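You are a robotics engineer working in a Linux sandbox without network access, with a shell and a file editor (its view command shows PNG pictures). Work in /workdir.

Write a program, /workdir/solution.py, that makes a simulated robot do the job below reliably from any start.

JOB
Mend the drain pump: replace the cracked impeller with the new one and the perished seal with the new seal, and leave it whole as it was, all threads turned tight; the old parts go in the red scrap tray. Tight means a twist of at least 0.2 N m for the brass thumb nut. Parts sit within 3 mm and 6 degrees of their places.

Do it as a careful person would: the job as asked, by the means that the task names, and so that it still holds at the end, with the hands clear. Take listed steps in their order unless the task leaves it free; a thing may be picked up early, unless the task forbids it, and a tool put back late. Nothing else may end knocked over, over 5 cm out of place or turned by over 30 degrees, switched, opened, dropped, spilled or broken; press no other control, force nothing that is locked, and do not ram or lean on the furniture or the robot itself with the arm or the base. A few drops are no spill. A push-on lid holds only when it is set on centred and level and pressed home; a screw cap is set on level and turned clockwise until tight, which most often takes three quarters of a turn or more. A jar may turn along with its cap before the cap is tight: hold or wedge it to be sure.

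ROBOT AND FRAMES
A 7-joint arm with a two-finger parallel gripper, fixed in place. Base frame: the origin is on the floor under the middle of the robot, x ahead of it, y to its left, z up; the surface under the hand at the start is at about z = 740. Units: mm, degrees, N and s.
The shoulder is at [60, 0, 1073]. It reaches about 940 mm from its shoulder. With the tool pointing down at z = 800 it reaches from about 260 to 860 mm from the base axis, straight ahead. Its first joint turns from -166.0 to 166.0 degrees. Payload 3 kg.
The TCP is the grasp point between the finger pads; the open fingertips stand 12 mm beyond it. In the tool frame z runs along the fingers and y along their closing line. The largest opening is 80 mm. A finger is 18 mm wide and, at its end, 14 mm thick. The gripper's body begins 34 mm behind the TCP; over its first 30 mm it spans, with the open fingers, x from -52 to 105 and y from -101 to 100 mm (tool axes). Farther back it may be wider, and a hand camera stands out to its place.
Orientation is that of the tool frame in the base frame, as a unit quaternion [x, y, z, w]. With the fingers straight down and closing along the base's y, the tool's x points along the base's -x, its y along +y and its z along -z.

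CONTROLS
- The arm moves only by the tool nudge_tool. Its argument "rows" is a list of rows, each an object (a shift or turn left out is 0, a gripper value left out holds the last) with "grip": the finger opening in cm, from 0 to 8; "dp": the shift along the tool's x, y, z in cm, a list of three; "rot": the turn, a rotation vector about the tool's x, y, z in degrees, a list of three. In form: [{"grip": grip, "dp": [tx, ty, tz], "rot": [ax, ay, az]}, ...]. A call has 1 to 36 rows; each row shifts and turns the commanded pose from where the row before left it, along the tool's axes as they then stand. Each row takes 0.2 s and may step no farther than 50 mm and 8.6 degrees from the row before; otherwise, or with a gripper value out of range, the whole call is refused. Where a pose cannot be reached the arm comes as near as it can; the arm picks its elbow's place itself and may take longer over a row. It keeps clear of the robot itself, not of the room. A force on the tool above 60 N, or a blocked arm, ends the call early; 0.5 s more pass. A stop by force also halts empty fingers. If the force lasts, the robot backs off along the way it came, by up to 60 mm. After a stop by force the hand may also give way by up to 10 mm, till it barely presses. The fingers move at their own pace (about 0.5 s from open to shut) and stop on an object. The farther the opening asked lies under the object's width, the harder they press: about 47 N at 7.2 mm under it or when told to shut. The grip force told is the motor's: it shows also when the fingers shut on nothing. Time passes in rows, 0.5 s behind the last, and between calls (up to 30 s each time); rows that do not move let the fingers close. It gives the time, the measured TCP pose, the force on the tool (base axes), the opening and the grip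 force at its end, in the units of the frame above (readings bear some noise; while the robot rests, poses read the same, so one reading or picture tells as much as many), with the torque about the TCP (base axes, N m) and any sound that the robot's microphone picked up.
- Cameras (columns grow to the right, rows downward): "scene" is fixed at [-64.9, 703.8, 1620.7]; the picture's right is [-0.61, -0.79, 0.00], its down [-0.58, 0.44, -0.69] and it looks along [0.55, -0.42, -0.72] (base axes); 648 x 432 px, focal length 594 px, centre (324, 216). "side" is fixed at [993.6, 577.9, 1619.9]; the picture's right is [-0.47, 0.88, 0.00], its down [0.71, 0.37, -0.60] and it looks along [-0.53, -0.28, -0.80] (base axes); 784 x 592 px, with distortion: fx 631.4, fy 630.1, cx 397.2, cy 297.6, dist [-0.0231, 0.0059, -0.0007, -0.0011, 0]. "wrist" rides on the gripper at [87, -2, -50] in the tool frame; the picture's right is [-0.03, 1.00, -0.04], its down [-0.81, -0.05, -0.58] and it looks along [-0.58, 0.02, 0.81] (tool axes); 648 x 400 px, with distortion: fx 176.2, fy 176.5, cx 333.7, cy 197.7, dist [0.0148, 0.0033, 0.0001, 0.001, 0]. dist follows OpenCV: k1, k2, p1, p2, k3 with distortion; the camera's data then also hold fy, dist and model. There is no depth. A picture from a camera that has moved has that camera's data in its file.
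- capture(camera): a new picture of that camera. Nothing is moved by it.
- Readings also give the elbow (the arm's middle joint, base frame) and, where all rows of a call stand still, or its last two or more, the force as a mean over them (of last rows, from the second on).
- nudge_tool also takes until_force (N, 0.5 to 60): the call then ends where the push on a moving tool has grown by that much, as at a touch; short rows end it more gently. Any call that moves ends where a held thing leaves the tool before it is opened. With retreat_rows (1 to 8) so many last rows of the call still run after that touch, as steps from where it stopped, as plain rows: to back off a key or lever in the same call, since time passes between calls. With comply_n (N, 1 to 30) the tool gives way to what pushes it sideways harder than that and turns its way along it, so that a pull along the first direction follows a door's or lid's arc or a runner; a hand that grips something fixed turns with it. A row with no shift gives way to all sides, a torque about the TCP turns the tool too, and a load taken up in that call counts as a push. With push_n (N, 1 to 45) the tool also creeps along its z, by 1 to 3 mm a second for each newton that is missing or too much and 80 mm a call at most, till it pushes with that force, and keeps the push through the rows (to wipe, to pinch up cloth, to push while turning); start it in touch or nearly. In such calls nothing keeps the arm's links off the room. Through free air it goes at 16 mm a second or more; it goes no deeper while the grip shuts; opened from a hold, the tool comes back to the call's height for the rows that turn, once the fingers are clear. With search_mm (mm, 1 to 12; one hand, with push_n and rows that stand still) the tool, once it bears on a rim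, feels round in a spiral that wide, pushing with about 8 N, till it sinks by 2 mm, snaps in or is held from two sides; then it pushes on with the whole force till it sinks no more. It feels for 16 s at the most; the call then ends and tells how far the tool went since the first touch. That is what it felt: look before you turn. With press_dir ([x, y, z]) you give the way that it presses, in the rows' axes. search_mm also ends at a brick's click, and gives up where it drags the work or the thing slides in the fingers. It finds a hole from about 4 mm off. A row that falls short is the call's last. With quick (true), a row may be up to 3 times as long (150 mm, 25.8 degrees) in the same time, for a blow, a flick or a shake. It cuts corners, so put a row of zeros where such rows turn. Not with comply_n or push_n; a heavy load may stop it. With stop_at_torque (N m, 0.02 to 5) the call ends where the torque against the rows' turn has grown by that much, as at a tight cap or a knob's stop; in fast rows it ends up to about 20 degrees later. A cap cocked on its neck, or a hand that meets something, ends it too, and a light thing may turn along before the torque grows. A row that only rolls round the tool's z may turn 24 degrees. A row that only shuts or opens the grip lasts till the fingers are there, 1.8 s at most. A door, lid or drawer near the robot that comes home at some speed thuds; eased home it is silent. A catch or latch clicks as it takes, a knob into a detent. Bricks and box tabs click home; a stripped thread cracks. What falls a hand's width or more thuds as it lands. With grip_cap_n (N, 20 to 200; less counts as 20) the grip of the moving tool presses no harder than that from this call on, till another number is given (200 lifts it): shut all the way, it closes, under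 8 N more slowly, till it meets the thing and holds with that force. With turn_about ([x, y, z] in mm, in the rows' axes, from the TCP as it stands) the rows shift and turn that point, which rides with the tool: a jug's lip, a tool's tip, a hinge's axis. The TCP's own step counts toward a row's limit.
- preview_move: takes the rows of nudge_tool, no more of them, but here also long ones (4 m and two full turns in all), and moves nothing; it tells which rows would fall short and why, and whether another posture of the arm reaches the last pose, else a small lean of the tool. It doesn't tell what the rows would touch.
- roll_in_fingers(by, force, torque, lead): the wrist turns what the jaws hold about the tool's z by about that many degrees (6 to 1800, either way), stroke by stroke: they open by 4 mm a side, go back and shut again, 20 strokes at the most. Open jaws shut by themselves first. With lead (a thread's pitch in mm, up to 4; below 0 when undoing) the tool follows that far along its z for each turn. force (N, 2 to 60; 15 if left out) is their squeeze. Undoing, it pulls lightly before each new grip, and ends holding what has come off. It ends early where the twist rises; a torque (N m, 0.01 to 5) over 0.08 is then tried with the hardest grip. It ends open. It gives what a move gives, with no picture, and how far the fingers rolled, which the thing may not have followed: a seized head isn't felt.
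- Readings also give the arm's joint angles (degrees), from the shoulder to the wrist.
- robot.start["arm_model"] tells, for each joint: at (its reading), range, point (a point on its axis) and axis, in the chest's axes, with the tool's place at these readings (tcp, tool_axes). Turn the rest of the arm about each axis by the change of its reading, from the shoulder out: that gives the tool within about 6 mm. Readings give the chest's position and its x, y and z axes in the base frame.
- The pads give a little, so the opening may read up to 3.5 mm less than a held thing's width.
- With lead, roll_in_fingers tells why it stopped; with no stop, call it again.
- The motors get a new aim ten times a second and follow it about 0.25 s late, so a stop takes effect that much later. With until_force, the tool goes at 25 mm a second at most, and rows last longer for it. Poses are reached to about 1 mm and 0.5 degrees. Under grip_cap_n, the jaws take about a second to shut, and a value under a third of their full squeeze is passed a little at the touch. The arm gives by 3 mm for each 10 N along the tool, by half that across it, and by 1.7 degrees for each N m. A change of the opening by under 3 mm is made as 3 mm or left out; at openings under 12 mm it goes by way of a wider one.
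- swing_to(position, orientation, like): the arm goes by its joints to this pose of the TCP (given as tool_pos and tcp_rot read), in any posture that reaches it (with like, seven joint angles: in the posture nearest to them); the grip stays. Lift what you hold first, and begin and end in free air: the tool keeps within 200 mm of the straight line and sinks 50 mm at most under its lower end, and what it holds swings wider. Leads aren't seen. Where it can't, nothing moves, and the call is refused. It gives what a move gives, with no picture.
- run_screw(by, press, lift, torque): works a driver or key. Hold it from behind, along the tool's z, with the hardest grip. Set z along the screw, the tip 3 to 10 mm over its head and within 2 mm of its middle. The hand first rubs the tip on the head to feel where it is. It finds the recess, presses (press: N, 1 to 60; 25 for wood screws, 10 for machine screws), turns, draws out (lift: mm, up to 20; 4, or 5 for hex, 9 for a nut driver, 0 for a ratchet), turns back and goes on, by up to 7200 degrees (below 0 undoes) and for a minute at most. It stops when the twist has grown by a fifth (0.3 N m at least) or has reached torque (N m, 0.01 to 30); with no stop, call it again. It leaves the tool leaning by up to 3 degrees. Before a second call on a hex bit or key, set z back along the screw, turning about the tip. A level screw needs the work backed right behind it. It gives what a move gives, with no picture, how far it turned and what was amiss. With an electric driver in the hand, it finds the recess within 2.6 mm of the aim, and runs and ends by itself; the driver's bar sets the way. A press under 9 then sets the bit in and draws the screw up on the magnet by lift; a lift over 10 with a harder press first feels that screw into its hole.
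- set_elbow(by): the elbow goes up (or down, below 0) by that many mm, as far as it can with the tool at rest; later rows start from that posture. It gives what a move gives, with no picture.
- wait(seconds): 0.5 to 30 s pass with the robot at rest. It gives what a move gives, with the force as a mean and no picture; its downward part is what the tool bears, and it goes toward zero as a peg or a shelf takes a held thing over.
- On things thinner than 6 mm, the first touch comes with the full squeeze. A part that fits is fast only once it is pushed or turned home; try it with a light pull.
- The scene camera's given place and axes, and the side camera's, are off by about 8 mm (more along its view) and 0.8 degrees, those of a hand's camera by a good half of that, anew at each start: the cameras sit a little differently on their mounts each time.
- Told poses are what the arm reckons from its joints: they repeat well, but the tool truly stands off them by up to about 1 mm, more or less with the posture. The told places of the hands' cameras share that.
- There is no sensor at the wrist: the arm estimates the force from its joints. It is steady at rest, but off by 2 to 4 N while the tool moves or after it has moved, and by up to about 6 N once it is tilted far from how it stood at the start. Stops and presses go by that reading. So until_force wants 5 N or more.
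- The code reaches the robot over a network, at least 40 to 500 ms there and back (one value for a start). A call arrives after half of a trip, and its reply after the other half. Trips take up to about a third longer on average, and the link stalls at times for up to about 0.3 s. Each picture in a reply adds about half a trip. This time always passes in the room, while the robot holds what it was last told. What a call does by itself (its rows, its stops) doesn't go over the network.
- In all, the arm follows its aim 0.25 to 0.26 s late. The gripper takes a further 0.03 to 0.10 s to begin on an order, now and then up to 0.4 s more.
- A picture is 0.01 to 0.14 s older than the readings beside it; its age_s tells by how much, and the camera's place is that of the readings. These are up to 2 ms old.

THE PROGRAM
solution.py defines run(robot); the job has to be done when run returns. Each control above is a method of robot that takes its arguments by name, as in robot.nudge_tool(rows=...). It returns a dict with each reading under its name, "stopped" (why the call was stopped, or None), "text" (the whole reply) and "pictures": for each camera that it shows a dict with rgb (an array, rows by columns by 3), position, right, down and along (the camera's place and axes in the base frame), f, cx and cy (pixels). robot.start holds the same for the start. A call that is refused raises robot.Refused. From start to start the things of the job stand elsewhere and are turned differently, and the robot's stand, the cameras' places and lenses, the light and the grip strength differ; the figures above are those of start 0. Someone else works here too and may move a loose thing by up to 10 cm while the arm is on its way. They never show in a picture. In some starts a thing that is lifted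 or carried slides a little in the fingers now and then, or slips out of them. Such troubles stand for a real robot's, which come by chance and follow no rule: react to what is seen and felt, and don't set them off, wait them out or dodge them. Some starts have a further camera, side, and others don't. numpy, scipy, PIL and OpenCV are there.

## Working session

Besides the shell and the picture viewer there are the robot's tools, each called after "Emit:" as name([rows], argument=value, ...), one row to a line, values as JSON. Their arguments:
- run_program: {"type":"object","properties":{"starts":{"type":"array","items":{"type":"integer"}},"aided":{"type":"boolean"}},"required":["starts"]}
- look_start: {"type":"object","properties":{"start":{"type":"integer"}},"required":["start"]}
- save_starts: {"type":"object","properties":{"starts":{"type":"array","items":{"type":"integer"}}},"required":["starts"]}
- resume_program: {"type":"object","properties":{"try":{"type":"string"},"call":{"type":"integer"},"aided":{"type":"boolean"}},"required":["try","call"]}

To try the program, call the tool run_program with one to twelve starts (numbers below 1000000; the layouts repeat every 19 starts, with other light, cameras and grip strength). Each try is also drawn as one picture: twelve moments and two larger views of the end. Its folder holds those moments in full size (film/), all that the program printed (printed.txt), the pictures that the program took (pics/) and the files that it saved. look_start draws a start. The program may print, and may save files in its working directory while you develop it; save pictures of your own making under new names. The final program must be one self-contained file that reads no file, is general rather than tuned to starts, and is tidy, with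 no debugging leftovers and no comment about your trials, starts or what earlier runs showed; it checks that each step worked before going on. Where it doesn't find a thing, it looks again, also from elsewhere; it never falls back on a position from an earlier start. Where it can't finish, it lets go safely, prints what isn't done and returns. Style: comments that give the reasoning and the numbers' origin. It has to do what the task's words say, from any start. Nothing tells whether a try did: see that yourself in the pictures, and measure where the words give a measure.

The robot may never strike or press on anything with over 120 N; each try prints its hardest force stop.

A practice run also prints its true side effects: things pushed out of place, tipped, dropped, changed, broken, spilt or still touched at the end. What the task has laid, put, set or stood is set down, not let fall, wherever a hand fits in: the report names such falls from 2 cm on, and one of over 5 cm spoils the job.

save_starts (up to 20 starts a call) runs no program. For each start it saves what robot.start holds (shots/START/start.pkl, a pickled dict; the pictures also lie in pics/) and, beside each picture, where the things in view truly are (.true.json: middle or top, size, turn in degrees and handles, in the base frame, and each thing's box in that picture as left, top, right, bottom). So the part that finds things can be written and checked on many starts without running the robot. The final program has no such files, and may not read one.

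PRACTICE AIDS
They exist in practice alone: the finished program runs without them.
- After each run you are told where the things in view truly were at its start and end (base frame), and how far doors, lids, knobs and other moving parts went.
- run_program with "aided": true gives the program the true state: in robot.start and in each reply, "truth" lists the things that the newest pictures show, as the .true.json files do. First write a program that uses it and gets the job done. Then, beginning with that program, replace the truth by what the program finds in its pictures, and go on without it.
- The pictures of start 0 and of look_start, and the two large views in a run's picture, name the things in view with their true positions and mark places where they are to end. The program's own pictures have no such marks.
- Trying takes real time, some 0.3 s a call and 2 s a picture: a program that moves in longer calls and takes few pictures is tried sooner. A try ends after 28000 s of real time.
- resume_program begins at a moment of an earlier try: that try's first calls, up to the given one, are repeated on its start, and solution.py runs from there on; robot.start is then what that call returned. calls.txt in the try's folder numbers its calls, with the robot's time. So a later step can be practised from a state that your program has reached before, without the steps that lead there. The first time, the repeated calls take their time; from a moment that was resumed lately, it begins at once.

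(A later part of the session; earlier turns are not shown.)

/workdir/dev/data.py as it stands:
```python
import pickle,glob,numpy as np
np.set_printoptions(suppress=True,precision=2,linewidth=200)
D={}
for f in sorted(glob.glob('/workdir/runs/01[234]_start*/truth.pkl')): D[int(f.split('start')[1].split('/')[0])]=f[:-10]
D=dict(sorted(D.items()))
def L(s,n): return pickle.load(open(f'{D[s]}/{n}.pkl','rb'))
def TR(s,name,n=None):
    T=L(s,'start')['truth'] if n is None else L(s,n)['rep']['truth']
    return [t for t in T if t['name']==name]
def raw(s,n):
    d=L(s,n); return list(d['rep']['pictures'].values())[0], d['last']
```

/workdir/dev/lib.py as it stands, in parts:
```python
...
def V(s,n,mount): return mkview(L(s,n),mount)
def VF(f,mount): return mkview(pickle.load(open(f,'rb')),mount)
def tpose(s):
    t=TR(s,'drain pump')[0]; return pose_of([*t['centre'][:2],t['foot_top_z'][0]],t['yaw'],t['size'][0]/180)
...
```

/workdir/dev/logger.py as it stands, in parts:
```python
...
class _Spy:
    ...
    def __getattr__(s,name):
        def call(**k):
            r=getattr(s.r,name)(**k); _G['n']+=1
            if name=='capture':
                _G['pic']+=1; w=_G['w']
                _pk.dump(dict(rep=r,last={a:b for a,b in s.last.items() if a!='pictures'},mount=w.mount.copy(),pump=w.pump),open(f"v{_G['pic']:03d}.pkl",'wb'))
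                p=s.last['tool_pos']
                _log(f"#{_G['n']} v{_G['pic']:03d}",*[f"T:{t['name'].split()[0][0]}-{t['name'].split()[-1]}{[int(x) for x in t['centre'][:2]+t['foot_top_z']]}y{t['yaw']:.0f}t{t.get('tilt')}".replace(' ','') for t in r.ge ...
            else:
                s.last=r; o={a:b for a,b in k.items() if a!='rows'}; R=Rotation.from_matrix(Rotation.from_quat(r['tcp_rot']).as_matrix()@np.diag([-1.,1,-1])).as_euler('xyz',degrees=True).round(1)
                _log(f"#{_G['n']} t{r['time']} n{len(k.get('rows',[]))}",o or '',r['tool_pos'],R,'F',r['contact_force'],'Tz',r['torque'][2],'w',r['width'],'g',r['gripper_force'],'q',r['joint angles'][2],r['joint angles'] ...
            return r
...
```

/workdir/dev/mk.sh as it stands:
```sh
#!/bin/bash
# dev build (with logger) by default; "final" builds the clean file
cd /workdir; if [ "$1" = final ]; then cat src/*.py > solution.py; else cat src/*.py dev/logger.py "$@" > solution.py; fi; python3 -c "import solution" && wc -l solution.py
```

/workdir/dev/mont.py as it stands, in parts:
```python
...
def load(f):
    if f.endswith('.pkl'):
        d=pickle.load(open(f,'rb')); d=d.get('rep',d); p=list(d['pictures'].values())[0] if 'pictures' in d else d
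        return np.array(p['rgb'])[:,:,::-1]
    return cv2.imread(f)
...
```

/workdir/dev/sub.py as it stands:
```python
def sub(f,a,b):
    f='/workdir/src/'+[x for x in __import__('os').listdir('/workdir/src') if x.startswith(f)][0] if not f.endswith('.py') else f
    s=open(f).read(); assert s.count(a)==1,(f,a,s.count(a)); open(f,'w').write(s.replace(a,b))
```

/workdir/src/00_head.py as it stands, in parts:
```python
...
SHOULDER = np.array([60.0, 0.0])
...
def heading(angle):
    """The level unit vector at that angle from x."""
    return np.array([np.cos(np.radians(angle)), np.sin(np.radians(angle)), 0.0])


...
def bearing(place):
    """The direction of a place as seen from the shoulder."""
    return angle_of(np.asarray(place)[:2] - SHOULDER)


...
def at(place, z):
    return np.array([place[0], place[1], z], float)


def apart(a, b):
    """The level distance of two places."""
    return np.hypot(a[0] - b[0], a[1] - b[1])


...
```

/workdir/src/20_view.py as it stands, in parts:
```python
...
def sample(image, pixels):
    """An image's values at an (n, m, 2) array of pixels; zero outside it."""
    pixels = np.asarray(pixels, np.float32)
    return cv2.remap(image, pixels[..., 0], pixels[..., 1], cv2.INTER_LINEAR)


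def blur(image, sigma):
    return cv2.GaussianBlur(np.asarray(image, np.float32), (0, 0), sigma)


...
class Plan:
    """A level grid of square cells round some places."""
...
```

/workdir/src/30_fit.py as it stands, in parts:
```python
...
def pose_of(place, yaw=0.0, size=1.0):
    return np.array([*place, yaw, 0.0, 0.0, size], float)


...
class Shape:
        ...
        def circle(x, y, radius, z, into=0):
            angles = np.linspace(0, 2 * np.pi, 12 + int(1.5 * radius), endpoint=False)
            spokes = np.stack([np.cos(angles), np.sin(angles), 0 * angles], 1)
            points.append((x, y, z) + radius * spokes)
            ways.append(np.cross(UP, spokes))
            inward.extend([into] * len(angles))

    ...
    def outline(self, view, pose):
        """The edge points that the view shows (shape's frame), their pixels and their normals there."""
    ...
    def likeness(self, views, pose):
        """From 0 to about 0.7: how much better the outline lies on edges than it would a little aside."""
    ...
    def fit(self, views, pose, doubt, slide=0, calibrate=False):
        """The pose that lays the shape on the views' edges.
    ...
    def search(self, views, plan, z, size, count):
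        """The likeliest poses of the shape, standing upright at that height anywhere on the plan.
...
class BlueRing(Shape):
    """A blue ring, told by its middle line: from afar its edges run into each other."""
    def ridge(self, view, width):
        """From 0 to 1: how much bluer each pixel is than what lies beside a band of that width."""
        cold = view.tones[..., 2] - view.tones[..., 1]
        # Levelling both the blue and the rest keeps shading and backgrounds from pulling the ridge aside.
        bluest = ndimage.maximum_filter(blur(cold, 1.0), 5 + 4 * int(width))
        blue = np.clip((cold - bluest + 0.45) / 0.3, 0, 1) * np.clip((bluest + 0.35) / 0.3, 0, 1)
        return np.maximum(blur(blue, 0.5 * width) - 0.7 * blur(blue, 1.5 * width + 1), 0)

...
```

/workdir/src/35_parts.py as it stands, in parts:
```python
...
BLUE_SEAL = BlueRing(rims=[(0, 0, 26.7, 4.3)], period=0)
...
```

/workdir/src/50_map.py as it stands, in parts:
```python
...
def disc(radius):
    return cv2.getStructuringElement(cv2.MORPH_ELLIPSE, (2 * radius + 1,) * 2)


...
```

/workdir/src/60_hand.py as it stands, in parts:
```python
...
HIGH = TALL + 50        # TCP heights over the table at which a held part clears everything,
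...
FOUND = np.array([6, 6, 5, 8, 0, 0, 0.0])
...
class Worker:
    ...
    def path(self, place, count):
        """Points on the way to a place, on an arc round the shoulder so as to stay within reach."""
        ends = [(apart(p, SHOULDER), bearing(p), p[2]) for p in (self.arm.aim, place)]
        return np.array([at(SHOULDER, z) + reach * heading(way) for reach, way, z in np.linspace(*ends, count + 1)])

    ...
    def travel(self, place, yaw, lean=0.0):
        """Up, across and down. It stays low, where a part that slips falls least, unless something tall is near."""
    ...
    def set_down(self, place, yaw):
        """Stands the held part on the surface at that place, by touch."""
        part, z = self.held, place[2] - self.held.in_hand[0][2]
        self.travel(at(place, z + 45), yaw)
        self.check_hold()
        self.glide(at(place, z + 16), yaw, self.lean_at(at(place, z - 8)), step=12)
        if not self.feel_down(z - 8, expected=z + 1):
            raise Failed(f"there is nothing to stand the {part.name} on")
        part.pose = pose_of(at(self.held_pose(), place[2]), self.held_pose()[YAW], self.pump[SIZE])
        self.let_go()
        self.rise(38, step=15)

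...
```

```bash
cd /workdir && python3 - <<'E'
import sys; sys.path.insert(0,'dev')
from sub import sub
sub('10','return lean if lean > 1 else 0.0','return lean if abs(lean) > 1 else 0.0')
sub('60','''        """A lean of 28 degrees points the camera nearly straight down, 70 mm short of the fingers."""
        way, reach = bearing(place), np.clip(apart(place, SHOULDER) + 90, 480, 830)
        self.travel(at(SHOULDER, self.table + HIGH) + reach * heading(way), way, 28)
''','''        """Leaning back by 28 degrees points the camera nearly straight down; the place shows just above the fingers."""
        way, reach = bearing(place), np.interp(apart(place, SHOULDER), (380, 560, 900), (470, 645, 770))
        self.travel(at(SHOULDER, self.table + HIGH) + reach * heading(way), way, -28)
''')
sub('70','-30, 30)','-45, 45)')
E
dev/mk.sh
```

```text
1463 solution.py
```

Emit:
run_program(starts=[1,6,8,13], aided=true)

```text
start 1: the program ran to its end; ended at 88 s after 41 calls; force stops 0; side effects: none; picture: runs/020_start1/film.png
truly, at the start (base frame, mm): drain pump middle [485.0, 474.0, 785.0], turned -49.0 degrees; new impeller middle [644.0, 141.0, 750.0], turned 175.0 degrees; new seal middle [543.0, 122.0, 749.0], turned -75.0 degrees; pump cover middle [485.0, 474.0, 833.0], turned -49.0 degrees; brass thumb nut middle [452.0, 512.0, 828.0], turned -49.0 degrees; brass thumb nut middle [519.0, 435.0, 828.0], turned -49.0 degrees; perished seal middle [485.0, 474.0, 811.0], turned -49.0 degrees; pump scrap top [352.0, 611.0, 738.0], turned -66.0 degrees; rice box middle [381.0, 292.0, 829.0], turned 67.0 degrees
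truly, at the end (base frame, mm): drain pump middle [485.0, 474.0, 785.0], turned -49.0 degrees; new impeller middle [644.0, 141.0, 750.0], turned 175.0 degrees; new seal middle [543.0, 122.0, 749.0], turned -75.0 degrees; pump cover middle [485.0, 474.0, 833.0], turned -49.0 degrees; brass thumb nut middle [452.0, 512.0, 828.0], turned -49.0 degrees; brass thumb nut middle [519.0, 435.0, 828.0], turned -49.0 degrees; perished seal middle [485.0, 474.0, 811.0], turned -49.0 degrees; pump scrap top [352.0, 611.0, 738.0], turned -66.0 degrees; hand cream tube middle [769.0, 145.0, 826.0], turned 116.0 degrees; spares board middle [491.0, 109.0, 740.0], turned -75.0 degrees
Stopped, as the new seal can't be found. Not done: finding the pump, the spares and the tray; taking off the nuts and the cover; changing the impeller; changing the seal; refitting the cover and tightening the nuts.

start 6: the program ran to its end; ended at 280 s after 129 calls; force stops 2, the hardest at 64 N; side effects: none; picture: runs/020_start6/film.png
truly, at the start (base frame, mm): drain pump middle [546.0, 568.0, 798.0], turned -96.0 degrees; new impeller middle [425.0, 384.0, 764.0], turned -82.0 degrees; new seal middle [645.0, 207.0, 763.0], turned -75.0 degrees; pump cover middle [546.0, 568.0, 846.0], turned -96.0 degrees; brass thumb nut middle [552.0, 619.0, 841.0], turned -96.0 degrees; brass thumb nut middle [541.0, 518.0, 841.0], turned -96.0 degrees; perished seal middle [546.0, 568.0, 825.0], turned -96.0 degrees; pump scrap top [477.0, 733.0, 752.0], turned -61.0 degrees; peas tin middle [391.0, 269.0, 802.0], turned 173.0 degrees; spares board middle [598.0, 195.0, 753.0], turned -75.0 degrees
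truly, at the end (base frame, mm): drain pump middle [546.0, 569.0, 798.0], turned -96.0 degrees; new impeller middle [425.0, 384.0, 764.0], turned -82.0 degrees; new seal middle [645.0, 207.0, 763.0], turned -75.0 degrees; pump cover middle [818.0, 94.0, 766.0], turned 142.0 degrees; brass thumb nut middle [749.0, 329.0, 755.0], turned -65.0 degrees; brass thumb nut middle [698.0, 420.0, 755.0], turned -55.0 degrees; cracked impeller middle [546.0, 569.0, 828.0], turned -96.0 degrees; perished seal middle [546.0, 569.0, 825.0], turned -96.0 degrees; pump scrap top [477.0, 733.0, 752.0], turned -61.0 degrees; spares board middle [598.0, 195.0, 753.0], turned -75.0 degrees
Stopped, as the arm stopped: stopped in row 3: the force on the tool passed its limit at 63 N (the readings are from after the stop); the commanded pose is now the measured one. Not done: taking off the nuts and the cover; changing the impeller; changing the seal; refitting the cover and tightening the nuts.

start 8: the program ran to its end; ended at 309 s after 126 calls; force stops 2, the hardest at 89 N; side effects: pump cover is still touched; picture: runs/020_start8/film.png
truly, at the start (base frame, mm): drain pump middle [540.0, 525.0, 787.0], turned -85.0 degrees; new impeller middle [386.0, 321.0, 749.0], turned -46.0 degrees; new seal middle [636.0, 236.0, 747.0], turned -71.0 degrees; pump cover middle [540.0, 524.0, 840.0], turned -85.0 degrees; brass thumb nut middle [534.0, 580.0, 835.0], turned -85.0 degrees; brass thumb nut middle [545.0, 469.0, 835.0], turned -85.0 degrees; pump scrap top [483.0, 749.0, 736.0], turned -116.0 degrees; hand cream tube middle [342.0, 480.0, 824.0], turned -126.0 degrees
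truly, at the end (base frame, mm): drain pump middle [539.0, 525.0, 787.0], turned -85.0 degrees; new impeller middle [386.0, 321.0, 749.0], turned -46.0 degrees; new seal middle [636.0, 236.0, 747.0], turned -71.0 degrees; pump cover middle [507.0, 4.0, 1084.0], turned 140.0 degrees; brass thumb nut middle [700.0, 107.0, 740.0], turned -69.0 degrees; brass thumb nut middle [696.0, 378.0, 740.0], turned -42.0 degrees; cracked impeller middle [539.0, 525.0, 820.0], turned -85.0 degrees; perished seal middle [539.0, 525.0, 816.0], turned -85.0 degrees; pump scrap top [483.0, 749.0, 736.0], turned -116.0 degrees; spares board middle [591.0, 221.0, 737.0], turned -71.0 degrees
Stopped, as the arm stopped: stopped in row 3: the force on the tool passed its limit at 89 N (the readings are from after the stop); the commanded pose is now the measured one. Not done: taking off the nuts and the cover; changing the impeller; changing the seal; refitting the cover and tightening the nuts.

start 13: the program ran to its end; ended at 152 s after 71 calls; force stops 1, the hardest at 60 N; side effects: none; picture: runs/020_start13/film.png
truly, at the start (base frame, mm): drain pump middle [514.0, 474.0, 794.0], turned -148.0 degrees; new impeller middle [588.0, 324.0, 757.0], turned -67.0 degrees; new seal middle [590.0, 104.0, 756.0], turned -99.0 degrees; pump cover middle [514.0, 474.0, 846.0], turned -148.0 degrees; brass thumb nut middle [561.0, 503.0, 840.0], turned -148.0 degrees; brass thumb nut middle [468.0, 445.0, 840.0], turned -148.0 degrees; pump scrap top [482.0, 700.0, 744.0], turned -60.0 degrees; red scrap tray middle [482.0, 700.0, 753.0], turned -60.0 degrees
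truly, at the end (base frame, mm): drain pump middle [514.0, 474.0, 794.0], turned -148.0 degrees; new impeller middle [588.0, 324.0, 757.0], turned -67.0 degrees; new seal middle [590.0, 104.0, 756.0], turned -99.0 degrees; pump cover middle [514.0, 474.0, 846.0], turned -148.0 degrees; brass thumb nut middle [560.0, 503.0, 840.0], turned -148.0 degrees; brass thumb nut middle [687.0, 354.0, 748.0], turned -151.0 degrees; pump scrap top [482.0, 700.0, 744.0], turned -60.0 degrees; peas tin middle [743.0, 591.0, 795.0], turned -133.0 degrees; spares board middle [540.0, 112.0, 746.0], turned -99.0 degrees
Stopped, as the arm stopped: stopped in row 3: the force on the tool passed its limit at 60 N (the readings are from after the stop); the commanded pose is now the measured one. Not done: taking off the nuts and the cover; changing the impeller; changing the seal; refitting the cover and tightening the nuts.
```

```bash
cd /workdir && grep -v "^ *L [0-9]v" runs/020_start6/log.txt | cut -c1-170 | sed -n '12,84p'
```

```text
 > find_pump 3v
 < find_pump [545.02 569.17 741.31  83.87   0.     0.     0.92]
 > look_from_above [545.02 569.17 741.31  83.87   0.     0.     0.92]
  #8 t11.9 n6  [523.1, 543.0, 1089.7] [ 0.3 12.1 49.5] F [0.2, 0.1, 2.0] Tz 0.07 w 80.0 g 0.1 q 12.8 3.0 
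  #9 v004
 > find_pump 4v
 < find_pump [545.31 569.86 741.18  83.83   0.     0.     0.92]
 > measure_pump 4v
  #10 t16.1 n2  [531.1, 547.9, 1090.5] [-0.2 -0.1 49.5] F [0.0, 0.4, 0.3] Tz -0.14 w 80.0 g 0.1 q 13.8 3.6 
  #11 t17.3 n3  [530.2, 548.1, 974.2] [-0.2 -0.2 49.5] F [-0.7, 1.3, -0.3] Tz 0.12 w 80.0 g 0.1 q 13.2 4.6 
  #12 v005 T:d-pump[546,568,747,849]y-96t0 T:p-cover[546,568,828,865]y-96t0 T:b-nut[541,518,834,849]y-96t0 T:p-seal[546,568,821,828]y-96t0
  #13 t20.4 n8  [546.8, 567.4, 899.2] [  0.    0.  -10.7] F [-0.4, 0.9, 0.9] Tz 0.08 w 80.0 g 0.1 q 2.5 61.1 
  #14 v006 T:d-pump[546,568,747,849]y-96t0 T:p-cover[546,568,828,865]y-96t0 T:b-nut[552,619,834,849]y-96t0 T:b-nut[541,518,834,849]y-96t0 T:p-seal[546,568,821,828]y-96t0
  #15 t24.1 n14  [545.9, 567.4, 899.5] [  0.    0.3 100. ] F [0.6, 1.2, 0.8] Tz 0.11 w 80.0 g 0.1 q 21.2 -41.7 
  #16 v007 T:d-pump[546,568,747,849]y-96t0 T:p-cover[546,568,828,865]y-96t0 T:b-nut[552,619,834,849]y-96t0 T:b-nut[541,518,834,849]y-96t0 T:p-seal[546,568,821,828]y-96t0
  #17 t27.7 n14  [546.4, 567.6, 898.6] [  -0.1    0.1 -150.3] F [-0.4, 0.0, 2.0] Tz 0.06 w 80.0 g 0.0 q 38.2 -145.0 
  #18 v008 T:d-pump[546,568,747,849]y-96t0 T:p-cover[546,568,828,865]y-96t0 T:b-nut[552,619,834,849]y-96t0 T:b-nut[541,518,834,849]y-96t0 T:p-seal[546,568,821,828]y-96t0
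  #19 t30.2 n2  [546.3, 567.6, 899.1] [  -0.1    0.1 -150.5] F [-0.2, -0.1, 2.2] Tz 0.0 w 15.5 g 0.0 q 38.2 -144.8 
  #20 t34.9 n20  [546.7, 568.1, 887.1] [ 0.2  0.2 49.5] F [0.0, 0.1, 1.3] Tz -0.07 w 15.5 g 0.1 q 11.7 4.7 
  > feel_down 866.69
   #21 t36.9 n9 {'until_force': 6.0} [546.6, 567.9, 877.5] [ 0.   0.1 49.7] F [-0.1, -1.0, 1.7] Tz -0.01 w 15.5 g 0.1 q 11.6 4.6 STOP stopped in row 7: the force on the t
  < feel_down True
 PUMP [546.36 568.22 748.49  83.88   0.     0.     0.92] mount [ 4.6   0.75 -6.65  0.31 -0.25  0.13]
 > look_from_above [478.04 733.76]
  #22 t40.3 n6  [546.4, 567.7, 1098.8] [ 0.2  0.1 49.7] F [-0.4, 0.2, 0.4] Tz 0.05 w 15.5 g 0.0 q 13.0 2.9 
  #23 t41.7 n4  [432.1, 650.7, 1098.9] [-0.2  2.4 59.9] F [1.6, -1.5, -0.6] Tz 0.23 w 15.5 g 0.0 q 15.1 3.9 
  #24 t43.1 n2  [431.6, 651.2, 1097.9] [-0.1  2.5 60.5] F [2.1, -0.8, -1.2] Tz 0.16 w 80.0 g 0.1 q 15.2 3.4 
  #25 v009
 > find_part new seal 5v . (760.49)
 < find_part [644.84 207.75 759.11  -0.     0.     0.     0.92]
 > look_from_above [644.84 207.75 759.11  -0.     0.     0.     0.92]
  #26 t48.4 n14  [688.5, 223.0, 1097.7] [ 0.2 22.2 19.6] F [1.1, -1.8, 0.4] Tz -0.06 w 80.0 g 0.0 q 4.2 1.0 
  #27 v010
 > map_bench 6v
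 > find_part new impeller 6v . (750.49)
 < find_part [424.6  383.7  748.62  38.4    0.     0.     0.92]
 > look_from_above [424.6  383.7  748.62  38.4    0.     0.     0.92]
  #28 t54.2 n8  [485.0, 446.2, 1098.2] [-0.  28.1 46.5] F [1.6, 0.5, 0.3] Tz 0.06 w 80.0 g 0.2 q 13.7 3.6 
  #29 v011
 > map_bench 7v
STATE take_stock call 29
> open_pump
 > take_out thumb nut . .
  > undo_nut thumb nut
   < stroke (-47.89,240.11)
   #30 t58.5 n13  [541.7, 517.8, 1098.4] [  0.    0.  -47.9] F [-2.6, -1.3, -0.3] Tz -0.08 w 80.0 g 0.1 q 0.5 95.1 
   #31 t61.1 n6  [540.9, 517.7, 888.0] [  0.    0.  -47.9] F [0.5, 0.6, 0.3] Tz 0.0 w 80.0 g 0.0 q 0.5 95.3 
   #32 v012 T:d-pump[546,568,747,849]y-96t0 T:p-cover[546,568,828,865]y-96t0 T:b-nut[541,518,834,849]y-96t0 T:c-impeller[546,568,812,844]y-96t0 T:p-seal[546,568,821,828]y
   > regrip thumb nut 0.00 -47.89
    #33 t63.6 n6  [541.1, 518.0, 852.5] [ -0.2   0.1 -47.9] F [0.6, 0.4, 1.1] Tz 0.03 w 32.1 g 0.0 q 0.5 95.3 
    > take_hold thumb nut [540.96 517.95 834.17  83.89   0.     0.     0.92]
     #34 t64.9 n2  [541.0, 517.9, 852.6] [ -0.2   0.1 -47.9] F [2.5, 2.3, 0.7] Tz 0.07 w 25.2 g 59.2 q 0.5 95.3 
    < take_hold True
    in_hand ([ 0.04  0.   18.42],131.82)
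   #35 t68.3 n14  [541.3, 517.7, 853.3] [  -0.2    0.3 -120. ] F [-0.5, -2.3, 0.2] Tz 0.17 w 25.2 g 59.5 q 47.5 -169.9 
   > regrip thumb nut 0.80 -47.89
    #36 t72.7 n18  [540.8, 518.1, 852.8] [ -0.3   0.  -48.2] F [-1.4, -0.5, 1.7] Tz 0.08 w 32.1 g 0.0 q 1.0 95.8 
    > take_hold thumb nut [540.96 517.95 834.97  83.89   0.     0.     0.92]
     #37 t74.0 n2  [540.8, 518.1, 853.0] [ -0.3   0.  -48.2] F [-1.5, -0.6, 1.8] Tz 0.09 w 25.6 g 59.1 q 1.0 95.7 
    < take_hold True
    in_hand ([-0.22  0.   18.02],131.84)
   #38 t77.5 n14  [541.3, 517.9, 853.6] [  -0.1    0.2 -119.7] F [2.5, 1.7, -0.8] Tz -0.06 w 25.6 g 58.8 q 49.3 -169.5 
   > regrip thumb nut 1.60 -47.89
    #39 t81.6 n17  [541.2, 518.1, 853.7] [ -0.2   0.1 -47.6] F [-0.2, -0.2, 0.4] Tz 0.0 w 32.5 g 0.0 q 1.7 95.6 
    > take_hold thumb nut [540.96 517.95 835.77  83.89   0.     0.     0.92]
     #40 t82.8 n2  [541.0, 517.6, 853.9] [ -0.3   0.  -47.5] F [-1.2, -1.1, 0.0] Tz 0.06 w 25.2 g 58.6 q 1.7 95.6 
    < take_hold True
    in_hand ([ 0.28  0.   18.12],131.72)
   #41 t86.3 n14  [541.2, 517.5, 854.5] [  -0.1    0.1 -119.9] F [-0.2, -0.6, -1.4] Tz 0.04 w 25.2 g 59.2 q 49.3 -169.3 
   > regrip thumb nut 2.40 -47.89
    #42 t90.7 n18  [540.7, 518.0, 855.0] [  0.1   0.  -47.6] F [-0.3, 0.1, -0.4] Tz 0.01 w 32.1 g 0.0 q 1.6 95.7 
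    > take_hold thumb nut [540.96 517.95 836.57  83.89   0.     0.     0.92]
     #43 t91.9 n2  [540.8, 517.8, 855.0] [  0.1   0.  -47.6] F [-0.2, 0.2, -0.4] Tz 0.01 w 25.4 g 58.4 q 1.6 95.7 
```

```bash
cd /workdir && for s in 6 8 13; do echo == $s; grep -B7 -A1 -m1 "passed its" runs/020_start$s/log.txt | cut -c1-190; done
```

```text
== 6
  > bring cover .
   > park
    < best_yaw 77.05
    > set_down [809.6   92.75 748.49] 77.05
     #117 t259.5 n2  [545.9, 568.9, 933.2] [ -0.1   0.1 173.8] F [-0.7, 2.2, -1.1] Tz 0.07 w 29.4 g 58.8 q 41.1 -108.9 
     #118 t263.0 n14  [811.2, 93.4, 932.2] [ 0.2 -0.5 77.2] F [-0.6, -0.6, 0.7] Tz 0.07 w 29.4 g 59.0 q 22.3 -62.2 
     #119 t264.6 n5  [811.5, 93.3, 773.4] [ 0.  -0.2 77.3] F [1.5, 0.7, 12.3] Tz 0.06 w 29.4 g 59.4 q 18.5 -61.3 
     #120 t266.1 n3  [816.7, 93.3, 772.6] [-0.8 -0.5 77.3] F [-0.4, -0.1, 7.3] Tz 0.11 w 29.4 g 58.9 q 18.2 -61.4 STOP stopped in row 3: the force on the tool passed its limit at 
    ! set_down Failed('the arm stopped: stopped in row 3: the force on the tool passed its limit at 63 N (the readings are from after the stop); the commanded pose is now the measured one')
== 8
  > bring cover .
   > park
    < best_yaw 80.62
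    > set_down [501.88   4.81 733.4 ] 80.62
     #117 t291.0 n1  [541.2, 522.4, 918.3] [   0.     0.2 -174.3] F [-0.8, 1.7, -1.4] Tz -0.07 w 32.5 g 51.2 q 50.7 -116.9 
     #118 t295.1 n16  [501.5, 4.3, 917.9] [-0.1  0.1 80.3] F [0.4, 0.2, -1.1] Tz 0.02 w 32.5 g 51.2 q 47.4 -83.7 
     #119 t297.0 n5  [504.7, 5.2, 758.2] [-0.2  0.1 80.6] F [-5.7, 1.3, 32.7] Tz -0.09 w 32.5 g 51.0 q 23.9 -47.6 
     #120 t298.3 n3  [504.2, 6.0, 750.6] [-0.1 -0.2 80.8] F [-1.8, 2.2, 1.9] Tz 0.06 w 32.5 g 51.1 q 22.6 -47.1 STOP stopped in row 3: the force on the tool passed its limit at 
    ! set_down Failed('the arm stopped: stopped in row 3: the force on the tool passed its limit at 89 N (the readings are from after the stop); the commanded pose is now the measured one')
== 13
  > bring thumb nut .
   > park
    < best_yaw 134.48
    > set_down [686.68 354.26 740.69] 134.48
     #59 t133.2 n2  [468.1, 444.8, 925.6] [   0.2   -0.3 -119.7] F [-0.1, 0.1, 0.0] Tz 0.15 w 27.6 g 33.8 q 62.5 -166.1 
     #60 t136.8 n14  [686.9, 354.6, 925.0] [  0.2   0.2 134.5] F [0.4, 0.3, 0.4] Tz 0.17 w 27.6 g 34.3 q 35.5 -90.4 
     #61 t138.4 n4  [686.2, 354.4, 765.7] [  0.1   0.2 134.5] F [0.2, -0.5, 2.7] Tz 0.16 w 27.6 g 34.1 q 30.4 -87.2 
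     #62 t139.8 n3  [689.8, 356.3, 752.1] [  0.1   0.2 134.5] F [2.2, -0.9, 2.7] Tz 0.25 w 27.4 g 33.6 q 29.7 -87.5 STOP stopped in row 3: the force on the tool passed its limit at 
    ! set_down Failed('the arm stopped: stopped in row 3: the force on the tool passed its limit at 60 N (the readings are from after the stop); the commanded pose is now the measured one')
```

```bash
cd /workdir && python3 - <<'E'
import sys; sys.path.insert(0,'dev')
from sub import sub
sub('60','place[2] - self.held.in_hand[0][2]','place[2] + self.held.in_hand[0][2]')
sub('dev/logger.py',"[int(x) for x in","[round(x,1) for x in")
sub('dev/logger.py',"""('STOP '+r['stopped'][:60].replace('the force on the tool changed by as much as was asked; the c','touch'))""","""('STOP '+r['stopped'][8:18]+' '+next((b for a,b in (("row's line",'touch'),('torque grew','torque'),('left the tool','LEFT'),('sank and bears','sank')) if a in r['stopped']),r['stopped'][18:120]))""")
E
cat > dev/lg.sh <<'E'
#!/bin/bash
# lg.sh RUN START [from-regex [n]] : compact log
f=/workdir/runs/$(printf %03d $((10#$1)))_start$2/log.txt
sed -e 's/^ *//' $f | awk -v p="${3:-.}" '$0~p{on=1} on' | grep -v -e '^> take_hold' -e '^< take_hold True' -e '^< best_yaw' -e '^> bring' -e '^> take_out' -e '^< feel_down' -e '^> map_bench' | sed -E -e 's/ +/ /g; s/\[ /[/g; s/, /,/g; s/ 0\. 0\. [01]\.[0-9]* *\]/]/; s/ q .*(STOP)/ \1/; s/ q -?[0-9.]+ -?[0-9.]+//' -e "s/\{'until_force': *([0-9]+)[.0]*\}/u\1/" | { [ -z "$T" ] && sed -E 's/ T:[^ ]*//g' || cat; } | head -${4:-40} | cut -c1-${W:-170}
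E
chmod +x dev/lg.sh; dev/lg.sh 20 1 "find_part new seal" 16; python3 - <<'E'
import sys; sys.path.insert(0,'/workdir/dev')
from lib import *
ims=[]
m=pickle.load(open('/workdir/runs/020_start1/v012.pkl','rb'))['mount']; print(m)
for i in (1,2,3,10,11,14):
    v=VF(f'/workdir/runs/020_start1/v{i:03d}.pkl',m); p=pose_of((543,122,746),0,.92)
    print(i,BLUE_SEAL.likeness([v],p),len(BLUE_SEAL.outline(v,p)[0]))
    im=v.rgb[:,:,::-1].copy()
    for q in BLUE_SEAL.outline(v,p)[1][::4]: cv2.circle(im,tuple(q.astype(int)),1,(0,255,0),-1)
    ims.append(cv2.resize(im,None,fx=.7,fy=.7))
cv2.imwrite('/workdir/tmp/a.png',np.vstack([np.hstack(ims[i:i+2]) for i in (0,2,4)]))
E
```

```text
> find_part new seal 5v . (746.02)
L 5v [500.13 901.38 748.02 -0.] 0.08
L 5v [485.39 938.62 745.39 -0.] 0.08
L 5v [496.15 412.85 744.84 0.] 0.15
L 5v [146.69 909.22 745.1 0.] 0.11
L 5v [539.41 847.16 746.43 -0.] 0.07
L 5v [521.44 793.92 746.83 -0.] 0.06
> look_from_above [395.47 217.86 0. ]
#26 t47.2 n11 [470.1,266.5,1084.1] [0.4 28. 33.2] F [0.6,0.6,0.9] Tz -0.11 w 80.0 g 0.0 
#27 v010
> find_part new seal 6v . (746.02)
L 6v [499.89 901.14 747.87 -0.] 0.07
L 6v [496.72 412.49 744.13 0.] 0.14
L 6v [485.88 940.45 745.59 -0.] 0.09
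L 6v [426.2 493.68 741.79 0.] 0.13
L 6v [146.69 909.22 745.1 0.] 0.11
[-4.96 -3.09  2.92 -0.47  0.09 -0.1 ]
1 0.19559678435325623 30
2 0.368428111076355 52
3 0.39697012305259705 52
10 0.42810165882110596 52
11 0.32633307576179504 52
14 0.0 0
```

View /workdir/tmp/a.png

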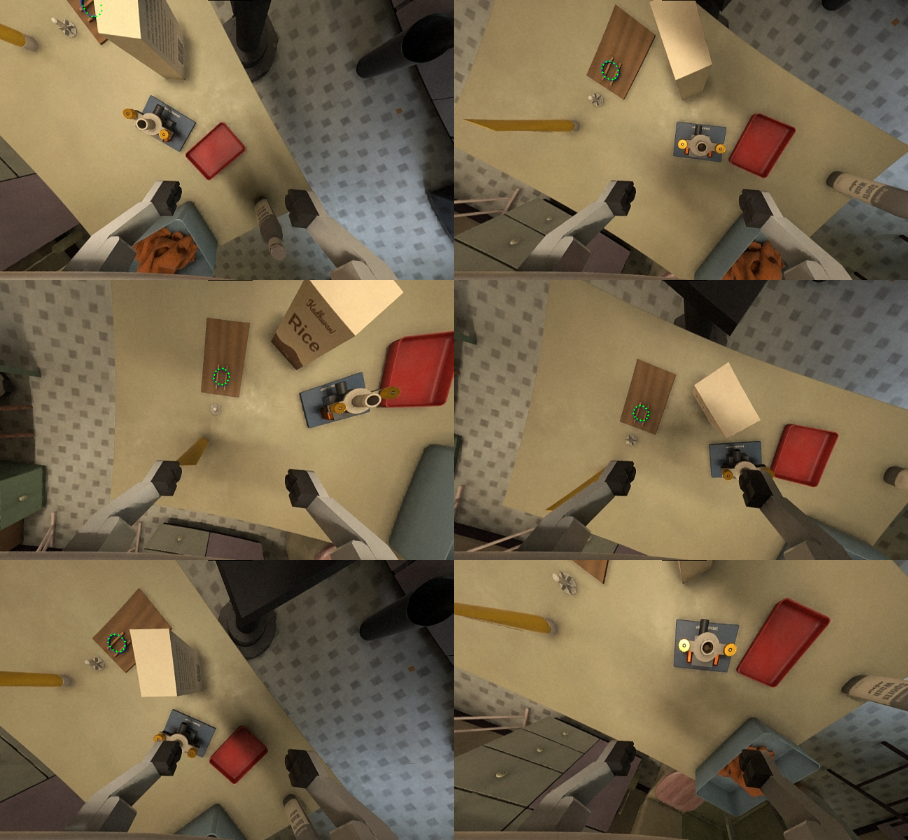

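```bash
cd /workdir && cat > dev/t8.py <<'E'
import sys; sys.path.insert(0,'/workdir/dev')
from lib import *
cal=pickle.load(open('/workdir/tmp/cal.pkl','rb'))
sets=[]
m=pickle.load(open('/workdir/runs/020_start1/v012.pkl','rb'))['mount']
sets.append((1,[VF(f'/workdir/runs/020_start1/v{i:03d}.pkl',m) for i in (1,2,3,4,9)]))
for s in sorted(cal): sets.append((s,[V(s,f'sv{i}',cal[s][1]) for i in range(3)]))
def ev_old(self,view,pixels): return sample(self.ridge(view,3.0),pixels)-0.3+0j
def ev_hp(self,view,pixels):
    r=sample(self.ridge(view,2.5),pixels); return r-1.5*blur(r,4)+0j
def ev_cold(self,view,pixels):
    t=sample(view.tones,pixels); c=t[...,2]-t[...,1]
    return np.minimum(c-cv2.morphologyEx(c,cv2.MORPH_OPEN,disc(4)),0.6)+0j
for s,views in sets:
    t=TR(s,'new seal')[0]; P=tpose(s); o=[]
    plan=Plan([v.tcp for v in views],350,2)
    for ev in (ev_old,ev_hp,ev_cold):
        BlueRing.evidence=ev
        c=BLUE_SEAL.search(views,plan,P[2]+12,P[6],30)
        o.append(next((i for i,p in enumerate(c) if apart(p,t['centre'])<6),None))
    print(s,o,round(BLUE_SEAL.likeness(views,BLUE_SEAL.fit(views,c[o[-1] or 0],FOUND,slide=2)),2),end=' | ')
E
python3 dev/t8.py
```

```text
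1 [12, 0, 0] 0.32 | 0 [0, 0, 0] 0.4 | 1 [1, 0, 0] 0.4 | 2 [0, 0, 0] 0.37 | 3 [0, 0, 0] 0.36 | 4 [0, 0, 0] 0.42 | 5 [0, 0, 0] 0.46 | 6 [0, 0, 0] 0.41 | 7 [0, 0, 0] 0.42 | 8 [0, 0, 0] 0.47 | 9 [0, 0, 0] 0.46 | 10 [0, 0, 0] 0.46 | 11 [0, 0, 0] 0.45 | 12 [0, 0, 0] 0.39 | 13 [0, 0, 0] 0.37 | 14 [0, 0, 0] 0.42 | 15 [0, 0, 0] 0.4 | 16 [0, 0, 0] 0.41 | 17 [0, 0, 0] 0.44 | 18 [1, 0, 0] 0.38 | 
```

```bash
cd /workdir && python3 - <<'E'
import sys; sys.path.insert(0,'dev')
from sub import sub
sub('30','''        return sample(self.ridge(view, 3.0), pixels) - 0.3 + 0j   # 0.3 is what a wide blue face gives
''','''        cold = sample(view.tones[..., 2] - view.tones[..., 1], pixels)
        return np.minimum(cv2.morphologyEx(cold, cv2.MORPH_TOPHAT, disc(4)), 0.6) + 0j      # narrow blue bands
''')
sub('50','''def disc(radius):
    return cv2.getStructuringElement(cv2.MORPH_ELLIPSE, (2 * radius + 1,) * 2)


''','')
sub('20','''class View:''','''def disc(radius):
    return cv2.getStructuringElement(cv2.MORPH_ELLIPSE, (2 * radius + 1,) * 2)


class View:''')
sub('20','''cv2.erode(clear, cv2.getStructuringElement(cv2.MORPH_ELLIPSE, (2 * margin + 1,) * 2),
                         borderType=cv2.BORDER_REPLICATE)''','''cv2.erode(clear, disc(margin), borderType=cv2.BORDER_REPLICATE)''')
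E
dev/mk.sh
```

```text
1463 solution.py
```

Emit:
run_program(starts=[1,6,8,13], aided=true)

```text
start 1: the program ran to its end; ended at 456 s after 264 calls; force stops 1, the hardest at 73 N; side effects: none; picture: runs/021_start1/film.png
truly, at the start (base frame, mm): drain pump middle [485.0, 474.0, 785.0], turned -49.0 degrees; new impeller middle [644.0, 141.0, 750.0], turned 175.0 degrees; new seal middle [543.0, 122.0, 749.0], turned -75.0 degrees; pump cover middle [485.0, 474.0, 833.0], turned -49.0 degrees; brass thumb nut middle [452.0, 512.0, 828.0], turned -49.0 degrees; brass thumb nut middle [519.0, 435.0, 828.0], turned -49.0 degrees; perished seal middle [485.0, 474.0, 811.0], turned -49.0 degrees; pump scrap top [352.0, 611.0, 738.0], turned -66.0 degrees; rice box middle [381.0, 292.0, 829.0], turned 67.0 degrees
truly, at the end (base frame, mm): drain pump middle [481.0, 471.0, 785.0], turned -49.0 degrees; new impeller middle [481.0, 471.0, 815.0], turned -57.0 degrees; new seal middle [543.0, 122.0, 749.0], turned -75.0 degrees; pump cover middle [622.0, 303.0, 753.0], turned -46.0 degrees; brass thumb nut middle [729.0, 361.0, 742.0], turned -7.0 degrees; brass thumb nut middle [222.0, 503.0, 742.0], turned 13.0 degrees; cracked impeller middle [315.0, 570.0, 754.0], turned -107.0 degrees; perished seal middle [481.0, 470.0, 811.0], turned -49.0 degrees; pump scrap top [352.0, 612.0, 738.0], turned -66.0 degrees; sports wash bottle middle [253.0, 843.0, 823.0], turned 26.0 degrees; red scrap tray middle [352.0, 612.0, 747.0], turned -66.0 degrees
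Stopped, as the arm stopped: stopped in row 8: the force on the tool passed its limit at 73 N (the readings are from after the stop); the commanded pose is now the measured one. Not done: changing the seal; refitting the cover and tightening the nuts.

start 6: the program ran to its end; ended at 427 s after 204 calls; force stops 0; side effects: none; picture: runs/021_start6/film.png
truly, at the start (base frame, mm): drain pump middle [546.0, 568.0, 798.0], turned -96.0 degrees; new impeller middle [425.0, 384.0, 764.0], turned -82.0 degrees; new seal middle [645.0, 207.0, 763.0], turned -75.0 degrees; pump cover middle [546.0, 568.0, 846.0], turned -96.0 degrees; brass thumb nut middle [552.0, 619.0, 841.0], turned -96.0 degrees; brass thumb nut middle [541.0, 518.0, 841.0], turned -96.0 degrees; perished seal middle [546.0, 568.0, 825.0], turned -96.0 degrees; pump scrap top [477.0, 733.0, 752.0], turned -61.0 degrees; peas tin middle [391.0, 269.0, 802.0], turned 173.0 degrees; spares board middle [598.0, 195.0, 753.0], turned -75.0 degrees
truly, at the end (base frame, mm): drain pump middle [535.0, 564.0, 798.0], turned -96.0 degrees; new impeller middle [764.0, 253.0, 764.0], turned 85.0 degrees; new seal middle [645.0, 207.0, 763.0], turned -75.0 degrees; pump cover middle [810.0, 93.0, 766.0], turned 167.0 degrees; brass thumb nut middle [744.0, 328.0, 755.0], turned -66.0 degrees; brass thumb nut middle [695.0, 418.0, 755.0], turned -55.0 degrees; cracked impeller middle [447.0, 693.0, 768.0], turned -94.0 degrees; perished seal middle [535.0, 565.0, 825.0], turned -93.0 degrees; pump scrap top [477.0, 734.0, 752.0], turned -61.0 degrees; spares board middle [598.0, 195.0, 753.0], turned -75.0 degrees
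Stopped, as the new impeller won't go on. Not done: changing the impeller; changing the seal; refitting the cover and tightening the nuts.

start 8: the program ran to its end; ended at 515 s after 247 calls; force stops 0; side effects: none; picture: runs/021_start8/film.png
truly, at the start (base frame, mm): drain pump middle [540.0, 525.0, 787.0], turned -85.0 degrees; new impeller middle [386.0, 321.0, 749.0], turned -46.0 degrees; new seal middle [636.0, 236.0, 747.0], turned -71.0 degrees; pump cover middle [540.0, 524.0, 840.0], turned -85.0 degrees; brass thumb nut middle [534.0, 580.0, 835.0], turned -85.0 degrees; brass thumb nut middle [545.0, 469.0, 835.0], turned -85.0 degrees; pump scrap top [483.0, 749.0, 736.0], turned -116.0 degrees; hand cream tube middle [342.0, 480.0, 824.0], turned -126.0 degrees
truly, at the end (base frame, mm): drain pump middle [539.0, 524.0, 787.0], turned -84.0 degrees; new impeller middle [539.0, 524.0, 820.0], turned -139.0 degrees; new seal middle [636.0, 236.0, 747.0], turned -71.0 degrees; pump cover middle [612.0, 17.0, 752.0], turned 172.0 degrees; brass thumb nut middle [702.0, 105.0, 740.0], turned -71.0 degrees; brass thumb nut middle [692.0, 376.0, 740.0], turned -42.0 degrees; cracked impeller middle [433.0, 759.0, 753.0], turned -81.0 degrees; perished seal middle [539.0, 524.0, 816.0], turned -84.0 degrees; pump scrap top [484.0, 750.0, 736.0], turned -116.0 degrees; hand cream tube middle [342.0, 480.0, 824.0], turned -126.0 degrees; spares board middle [591.0, 221.0, 737.0], turned -71.0 degrees
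Stopped, as the perished seal can't be picked up. Not done: changing the seal; refitting the cover and tightening the nuts.

start 13: the program ran to its end; ended at 394 s after 207 calls; force stops 1, the hardest at 252 N; side effects: none; picture: runs/021_start13/film.png
truly, at the start (base frame, mm): drain pump middle [514.0, 474.0, 794.0], turned -148.0 degrees; new impeller middle [588.0, 324.0, 757.0], turned -67.0 degrees; new seal middle [590.0, 104.0, 756.0], turned -99.0 degrees; pump cover middle [514.0, 474.0, 846.0], turned -148.0 degrees; brass thumb nut middle [561.0, 503.0, 840.0], turned -148.0 degrees; brass thumb nut middle [468.0, 445.0, 840.0], turned -148.0 degrees; pump scrap top [482.0, 700.0, 744.0], turned -60.0 degrees; red scrap tray middle [482.0, 700.0, 753.0], turned -60.0 degrees
truly, at the end (base frame, mm): drain pump middle [513.0, 475.0, 794.0], turned -147.0 degrees; new impeller middle [513.0, 475.0, 826.0], turned -152.0 degrees; new seal middle [590.0, 104.0, 756.0], turned -99.0 degrees; pump cover middle [742.0, 235.0, 760.0], turned 159.0 degrees; brass thumb nut middle [687.0, 350.0, 748.0], turned -107.0 degrees; brass thumb nut middle [347.0, 600.0, 748.0], turned 117.0 degrees; cracked impeller middle [452.0, 657.0, 761.0], turned 34.0 degrees; perished seal middle [513.0, 474.0, 823.0], turned -147.0 degrees; pump scrap top [482.0, 700.0, 744.0], turned -60.0 degrees; peas tin middle [748.0, 592.0, 795.0], turned -135.0 degrees; red scrap tray middle [482.0, 700.0, 753.0], turned -60.0 degrees
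Stopped, as the arm stopped: stopped in row 8: the force on the tool passed its limit at 252 N (the readings are from after the stop); the commanded pose is now the measured one. Not done: changing the seal; refitting the cover and tightening the nuts.
```

```bash
cd /workdir; W=130 dev/lg.sh 21 6 "change_impeller" 62
```

```text
> change_impeller
> check_tray
> look_from_above [476.85 735.29 0. ]
#120 t269.0 n8 [809.5,92.7,1098.6] [0. 0. 77.1] F [-0.6,-1.3,-0.3] Tz 0.01 w 43.5 g 0.0 
#121 t273.2 n18 [430.1,651.9,1099.2] [-0.2 2.4 60.2] F [-0.1,0.0,1.4] Tz 0.07 w 43.5 g 0.0 
#122 t274.5 n2 [429.9,652.6,1098.5] [-0.1 2.3 60.3] F [-0.1,0.7,0.5] Tz 0.11 w 79.6 g 0.0 
#123 v015
> lift_off cracked impeller
#124 t276.2 n4 [545.9,568.5,1098.4] [0.1 0.4 59.7] F [-0.2,1.5,1.5] Tz 0.07 w 79.6 g 0.0 
#125 t278.0 n6 [546.5,568.2,880.2] [0.1 -0.1 59.6] F [0.5,-0.7,0.2] Tz 0.01 w 79.6 g 0.0 
#126 v016
L 1v [546.16 568.4 748.48 83.9] 0.43
#127 t279.7 n2 [546.3,568.0,879.8] [0.1 -0.1 59.6] F [0.4,-0.9,-0.2] Tz 0.05 w 26.0 g 0.0 
> settle [546.16 568.4 862.51] M
#128 t280.6 n1 [546.5,568.1,863.2] [0.1 -0.1 59.6] F [1.1,0.8,0.8] Tz 0.05 w 26.0 g 0.0 
#129 t281.8 n3 [545.8,568.4,862.6] [0.1 -0.1 59.6] F [1.1,1.1,0.3] Tz 0.17 w 26.0 g 0.0 
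#130 t283.1 n3 [546.1,568.4,862.6] [0.1 -0.1 59.6] F [0.6,0.6,-0.1] Tz -0.15 w 26.0 g 0.1 
> feel_down 843.01
#131 t285.3 n8 u6 [545.7,568.5,843.2] [0.1 -0.1 59.6] F [-0.2,2.0,1.4] Tz 0.15 w 26.0 g 0.0 
#132 t286.5 n2 [546.0,568.3,843.4] [0.1 -0.1 59.6] F [0.5,1.5,1.4] Tz 0.07 w 11.5 g 58.7 
in_hand ([-0.14 -0. 30.14],24.41)
#133 t289.0 n9 [546.0,568.7,879.2] [0.1 -0.1 59.6] F [0.4,-0.2,-0.4] Tz 0.03 w 11.5 g 59.1 
> scrap
> set_down [447.03 693.14 752.48] 60.82
#134 t290.0 n2 [545.6,568.8,932.9] [0.1 -0.1 59.6] F [-1.2,2.1,1.1] Tz -0.03 w 11.5 g 59.2 
#135 t292.4 n5 [448.4,693.4,933.4] [0.3 -0. 60.7] F [-0.2,0.4,0.7] Tz 0.11 w 11.5 g 59.2 
#136 t293.7 n3 [448.7,693.2,828.7] [0.2 -0.1 60.5] F [-0.2,0.7,0.6] Tz 0.0 w 11.5 g 58.9 
#137 t295.7 n3 [446.5,693.0,798.1] [-0.1 0.1 60.9] F [-0.7,-0.4,0.0] Tz 0.07 w 11.5 g 58.5 
> feel_down 774.63
#138 t298.2 n10 u6 [447.5,693.1,782.9] [-0.1 0.1 60.9] F [0.6,-0.1,-0.2] Tz -0.07 w 11.5 g 59.2 STOP in row 10: touch
#139 t299.7 n2 [447.5,693.2,782.9] [-0.1 0.1 60.9] F [0.6,0.0,-0.2] Tz -0.07 w 25.6 g 0.0 
#140 t300.9 n3 [447.0,692.7,820.3] [-0.1 -0.1 60.9] F [-0.4,-1.3,0.4] Tz 0.38 w 25.6 g 0.1 
> pick_up new impeller
#141 t302.9 n7 [446.1,693.3,1097.9] [0. -8.4 60.8] F [-1.9,1.4,-1.9] Tz 0.0 w 25.6 g 0.0 
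#142 t308.0 n22 [425.0,383.7,1100.0] [0. 0. -123.3] F [0.3,0.6,0.8] Tz 0.18 w 25.6 g 0.0 
#143 t310.2 n8 [423.9,384.4,816.4] [0.1 -0.1 -123.4] F [-2.4,2.4,-0.1] Tz 0.06 w 25.6 g 0.2 
#144 t311.5 n2 [424.1,384.0,816.5] [0.1 -0.1 -123.5] F [-2.4,2.0,-0.8] Tz 0.03 w 49.6 g 0.0 
> spot new impeller
#145 v017
L 1v [424.81 383.27 748.48 38.17] 0.38
< spot True
#146 t312.9 n2 [424.1,384.0,816.5] [0.1 -0.1 -123.5] F [-2.4,2.0,-0.9] Tz 0.03 w 25.6 g 0.0 
> settle [424.81 383.27 797.73] M
#147 t313.8 n1 [424.5,383.4,798.2] [0.1 -0.1 -123.4] F [-0.6,1.0,-0.1] Tz 0.03 w 25.6 g 0.1 
#148 t315.0 n3 [424.7,383.1,798.2] [0.1 -0.1 -123.5] F [-0.8,0.7,0.3] Tz 0.18 w 25.6 g 0.1 
> feel_down 778.23
#149 t317.2 n8 u6 [424.9,383.5,778.2] [0.1 -0.1 -123.4] F [-0.2,1.4,-1.0] Tz 0.15 w 25.6 g 0.0 
#150 t318.5 n2 [425.0,383.4,778.2] [0.1 -0.1 -123.5] F [-0.2,1.4,-1.0] Tz 0.15 w 11.8 g 59.1 
in_hand ([-0.19 -0. 29.72],-198.26)
#151 t320.1 n5 [424.9,382.8,803.6] [0.1 -0.1 -123.5] F [0.8,0.7,0.2] Tz -0.1 w 11.8 g 59.4 
> fit_impeller
> slip_on 88.00 83.90 1.50 20
> line_up 88.00 83.90
#152 t322.5 n8 [424.4,383.4,1099.3] [-0. -0.3 -123.4] F [-0.2,1.5,0.0] Tz -0.09 w 11.8 g 58.7 
#153 t327.2 n20 [546.4,568.4,1098.4] [-0.1 -0.1 84.3] F [1.0,-0.3,0.5] Tz 0.15 w 11.8 g 58.6 
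#154 t329.0 n6 [546.0,568.4,872.4] [-0.2 -0. 83.7] F [0.5,1.9,3.8] Tz 0.24 w 11.8 g 59.3 
#155 v018
L 1v [544.42 567.15 748.48 84.19] 0.39
L 1v [545.72 565.88 843.89 -113.08 0.49 0.35 0.92] 0.31
> settle [544.7 569.68 864.08] M
#156 t330.2 n1 [544.7,569.5,864.4] [-0.1 0.1 83.8] F [0.9,0.9,2.5] Tz 0.0 w 11.8 g 58.9 
< line_up 841.77
```

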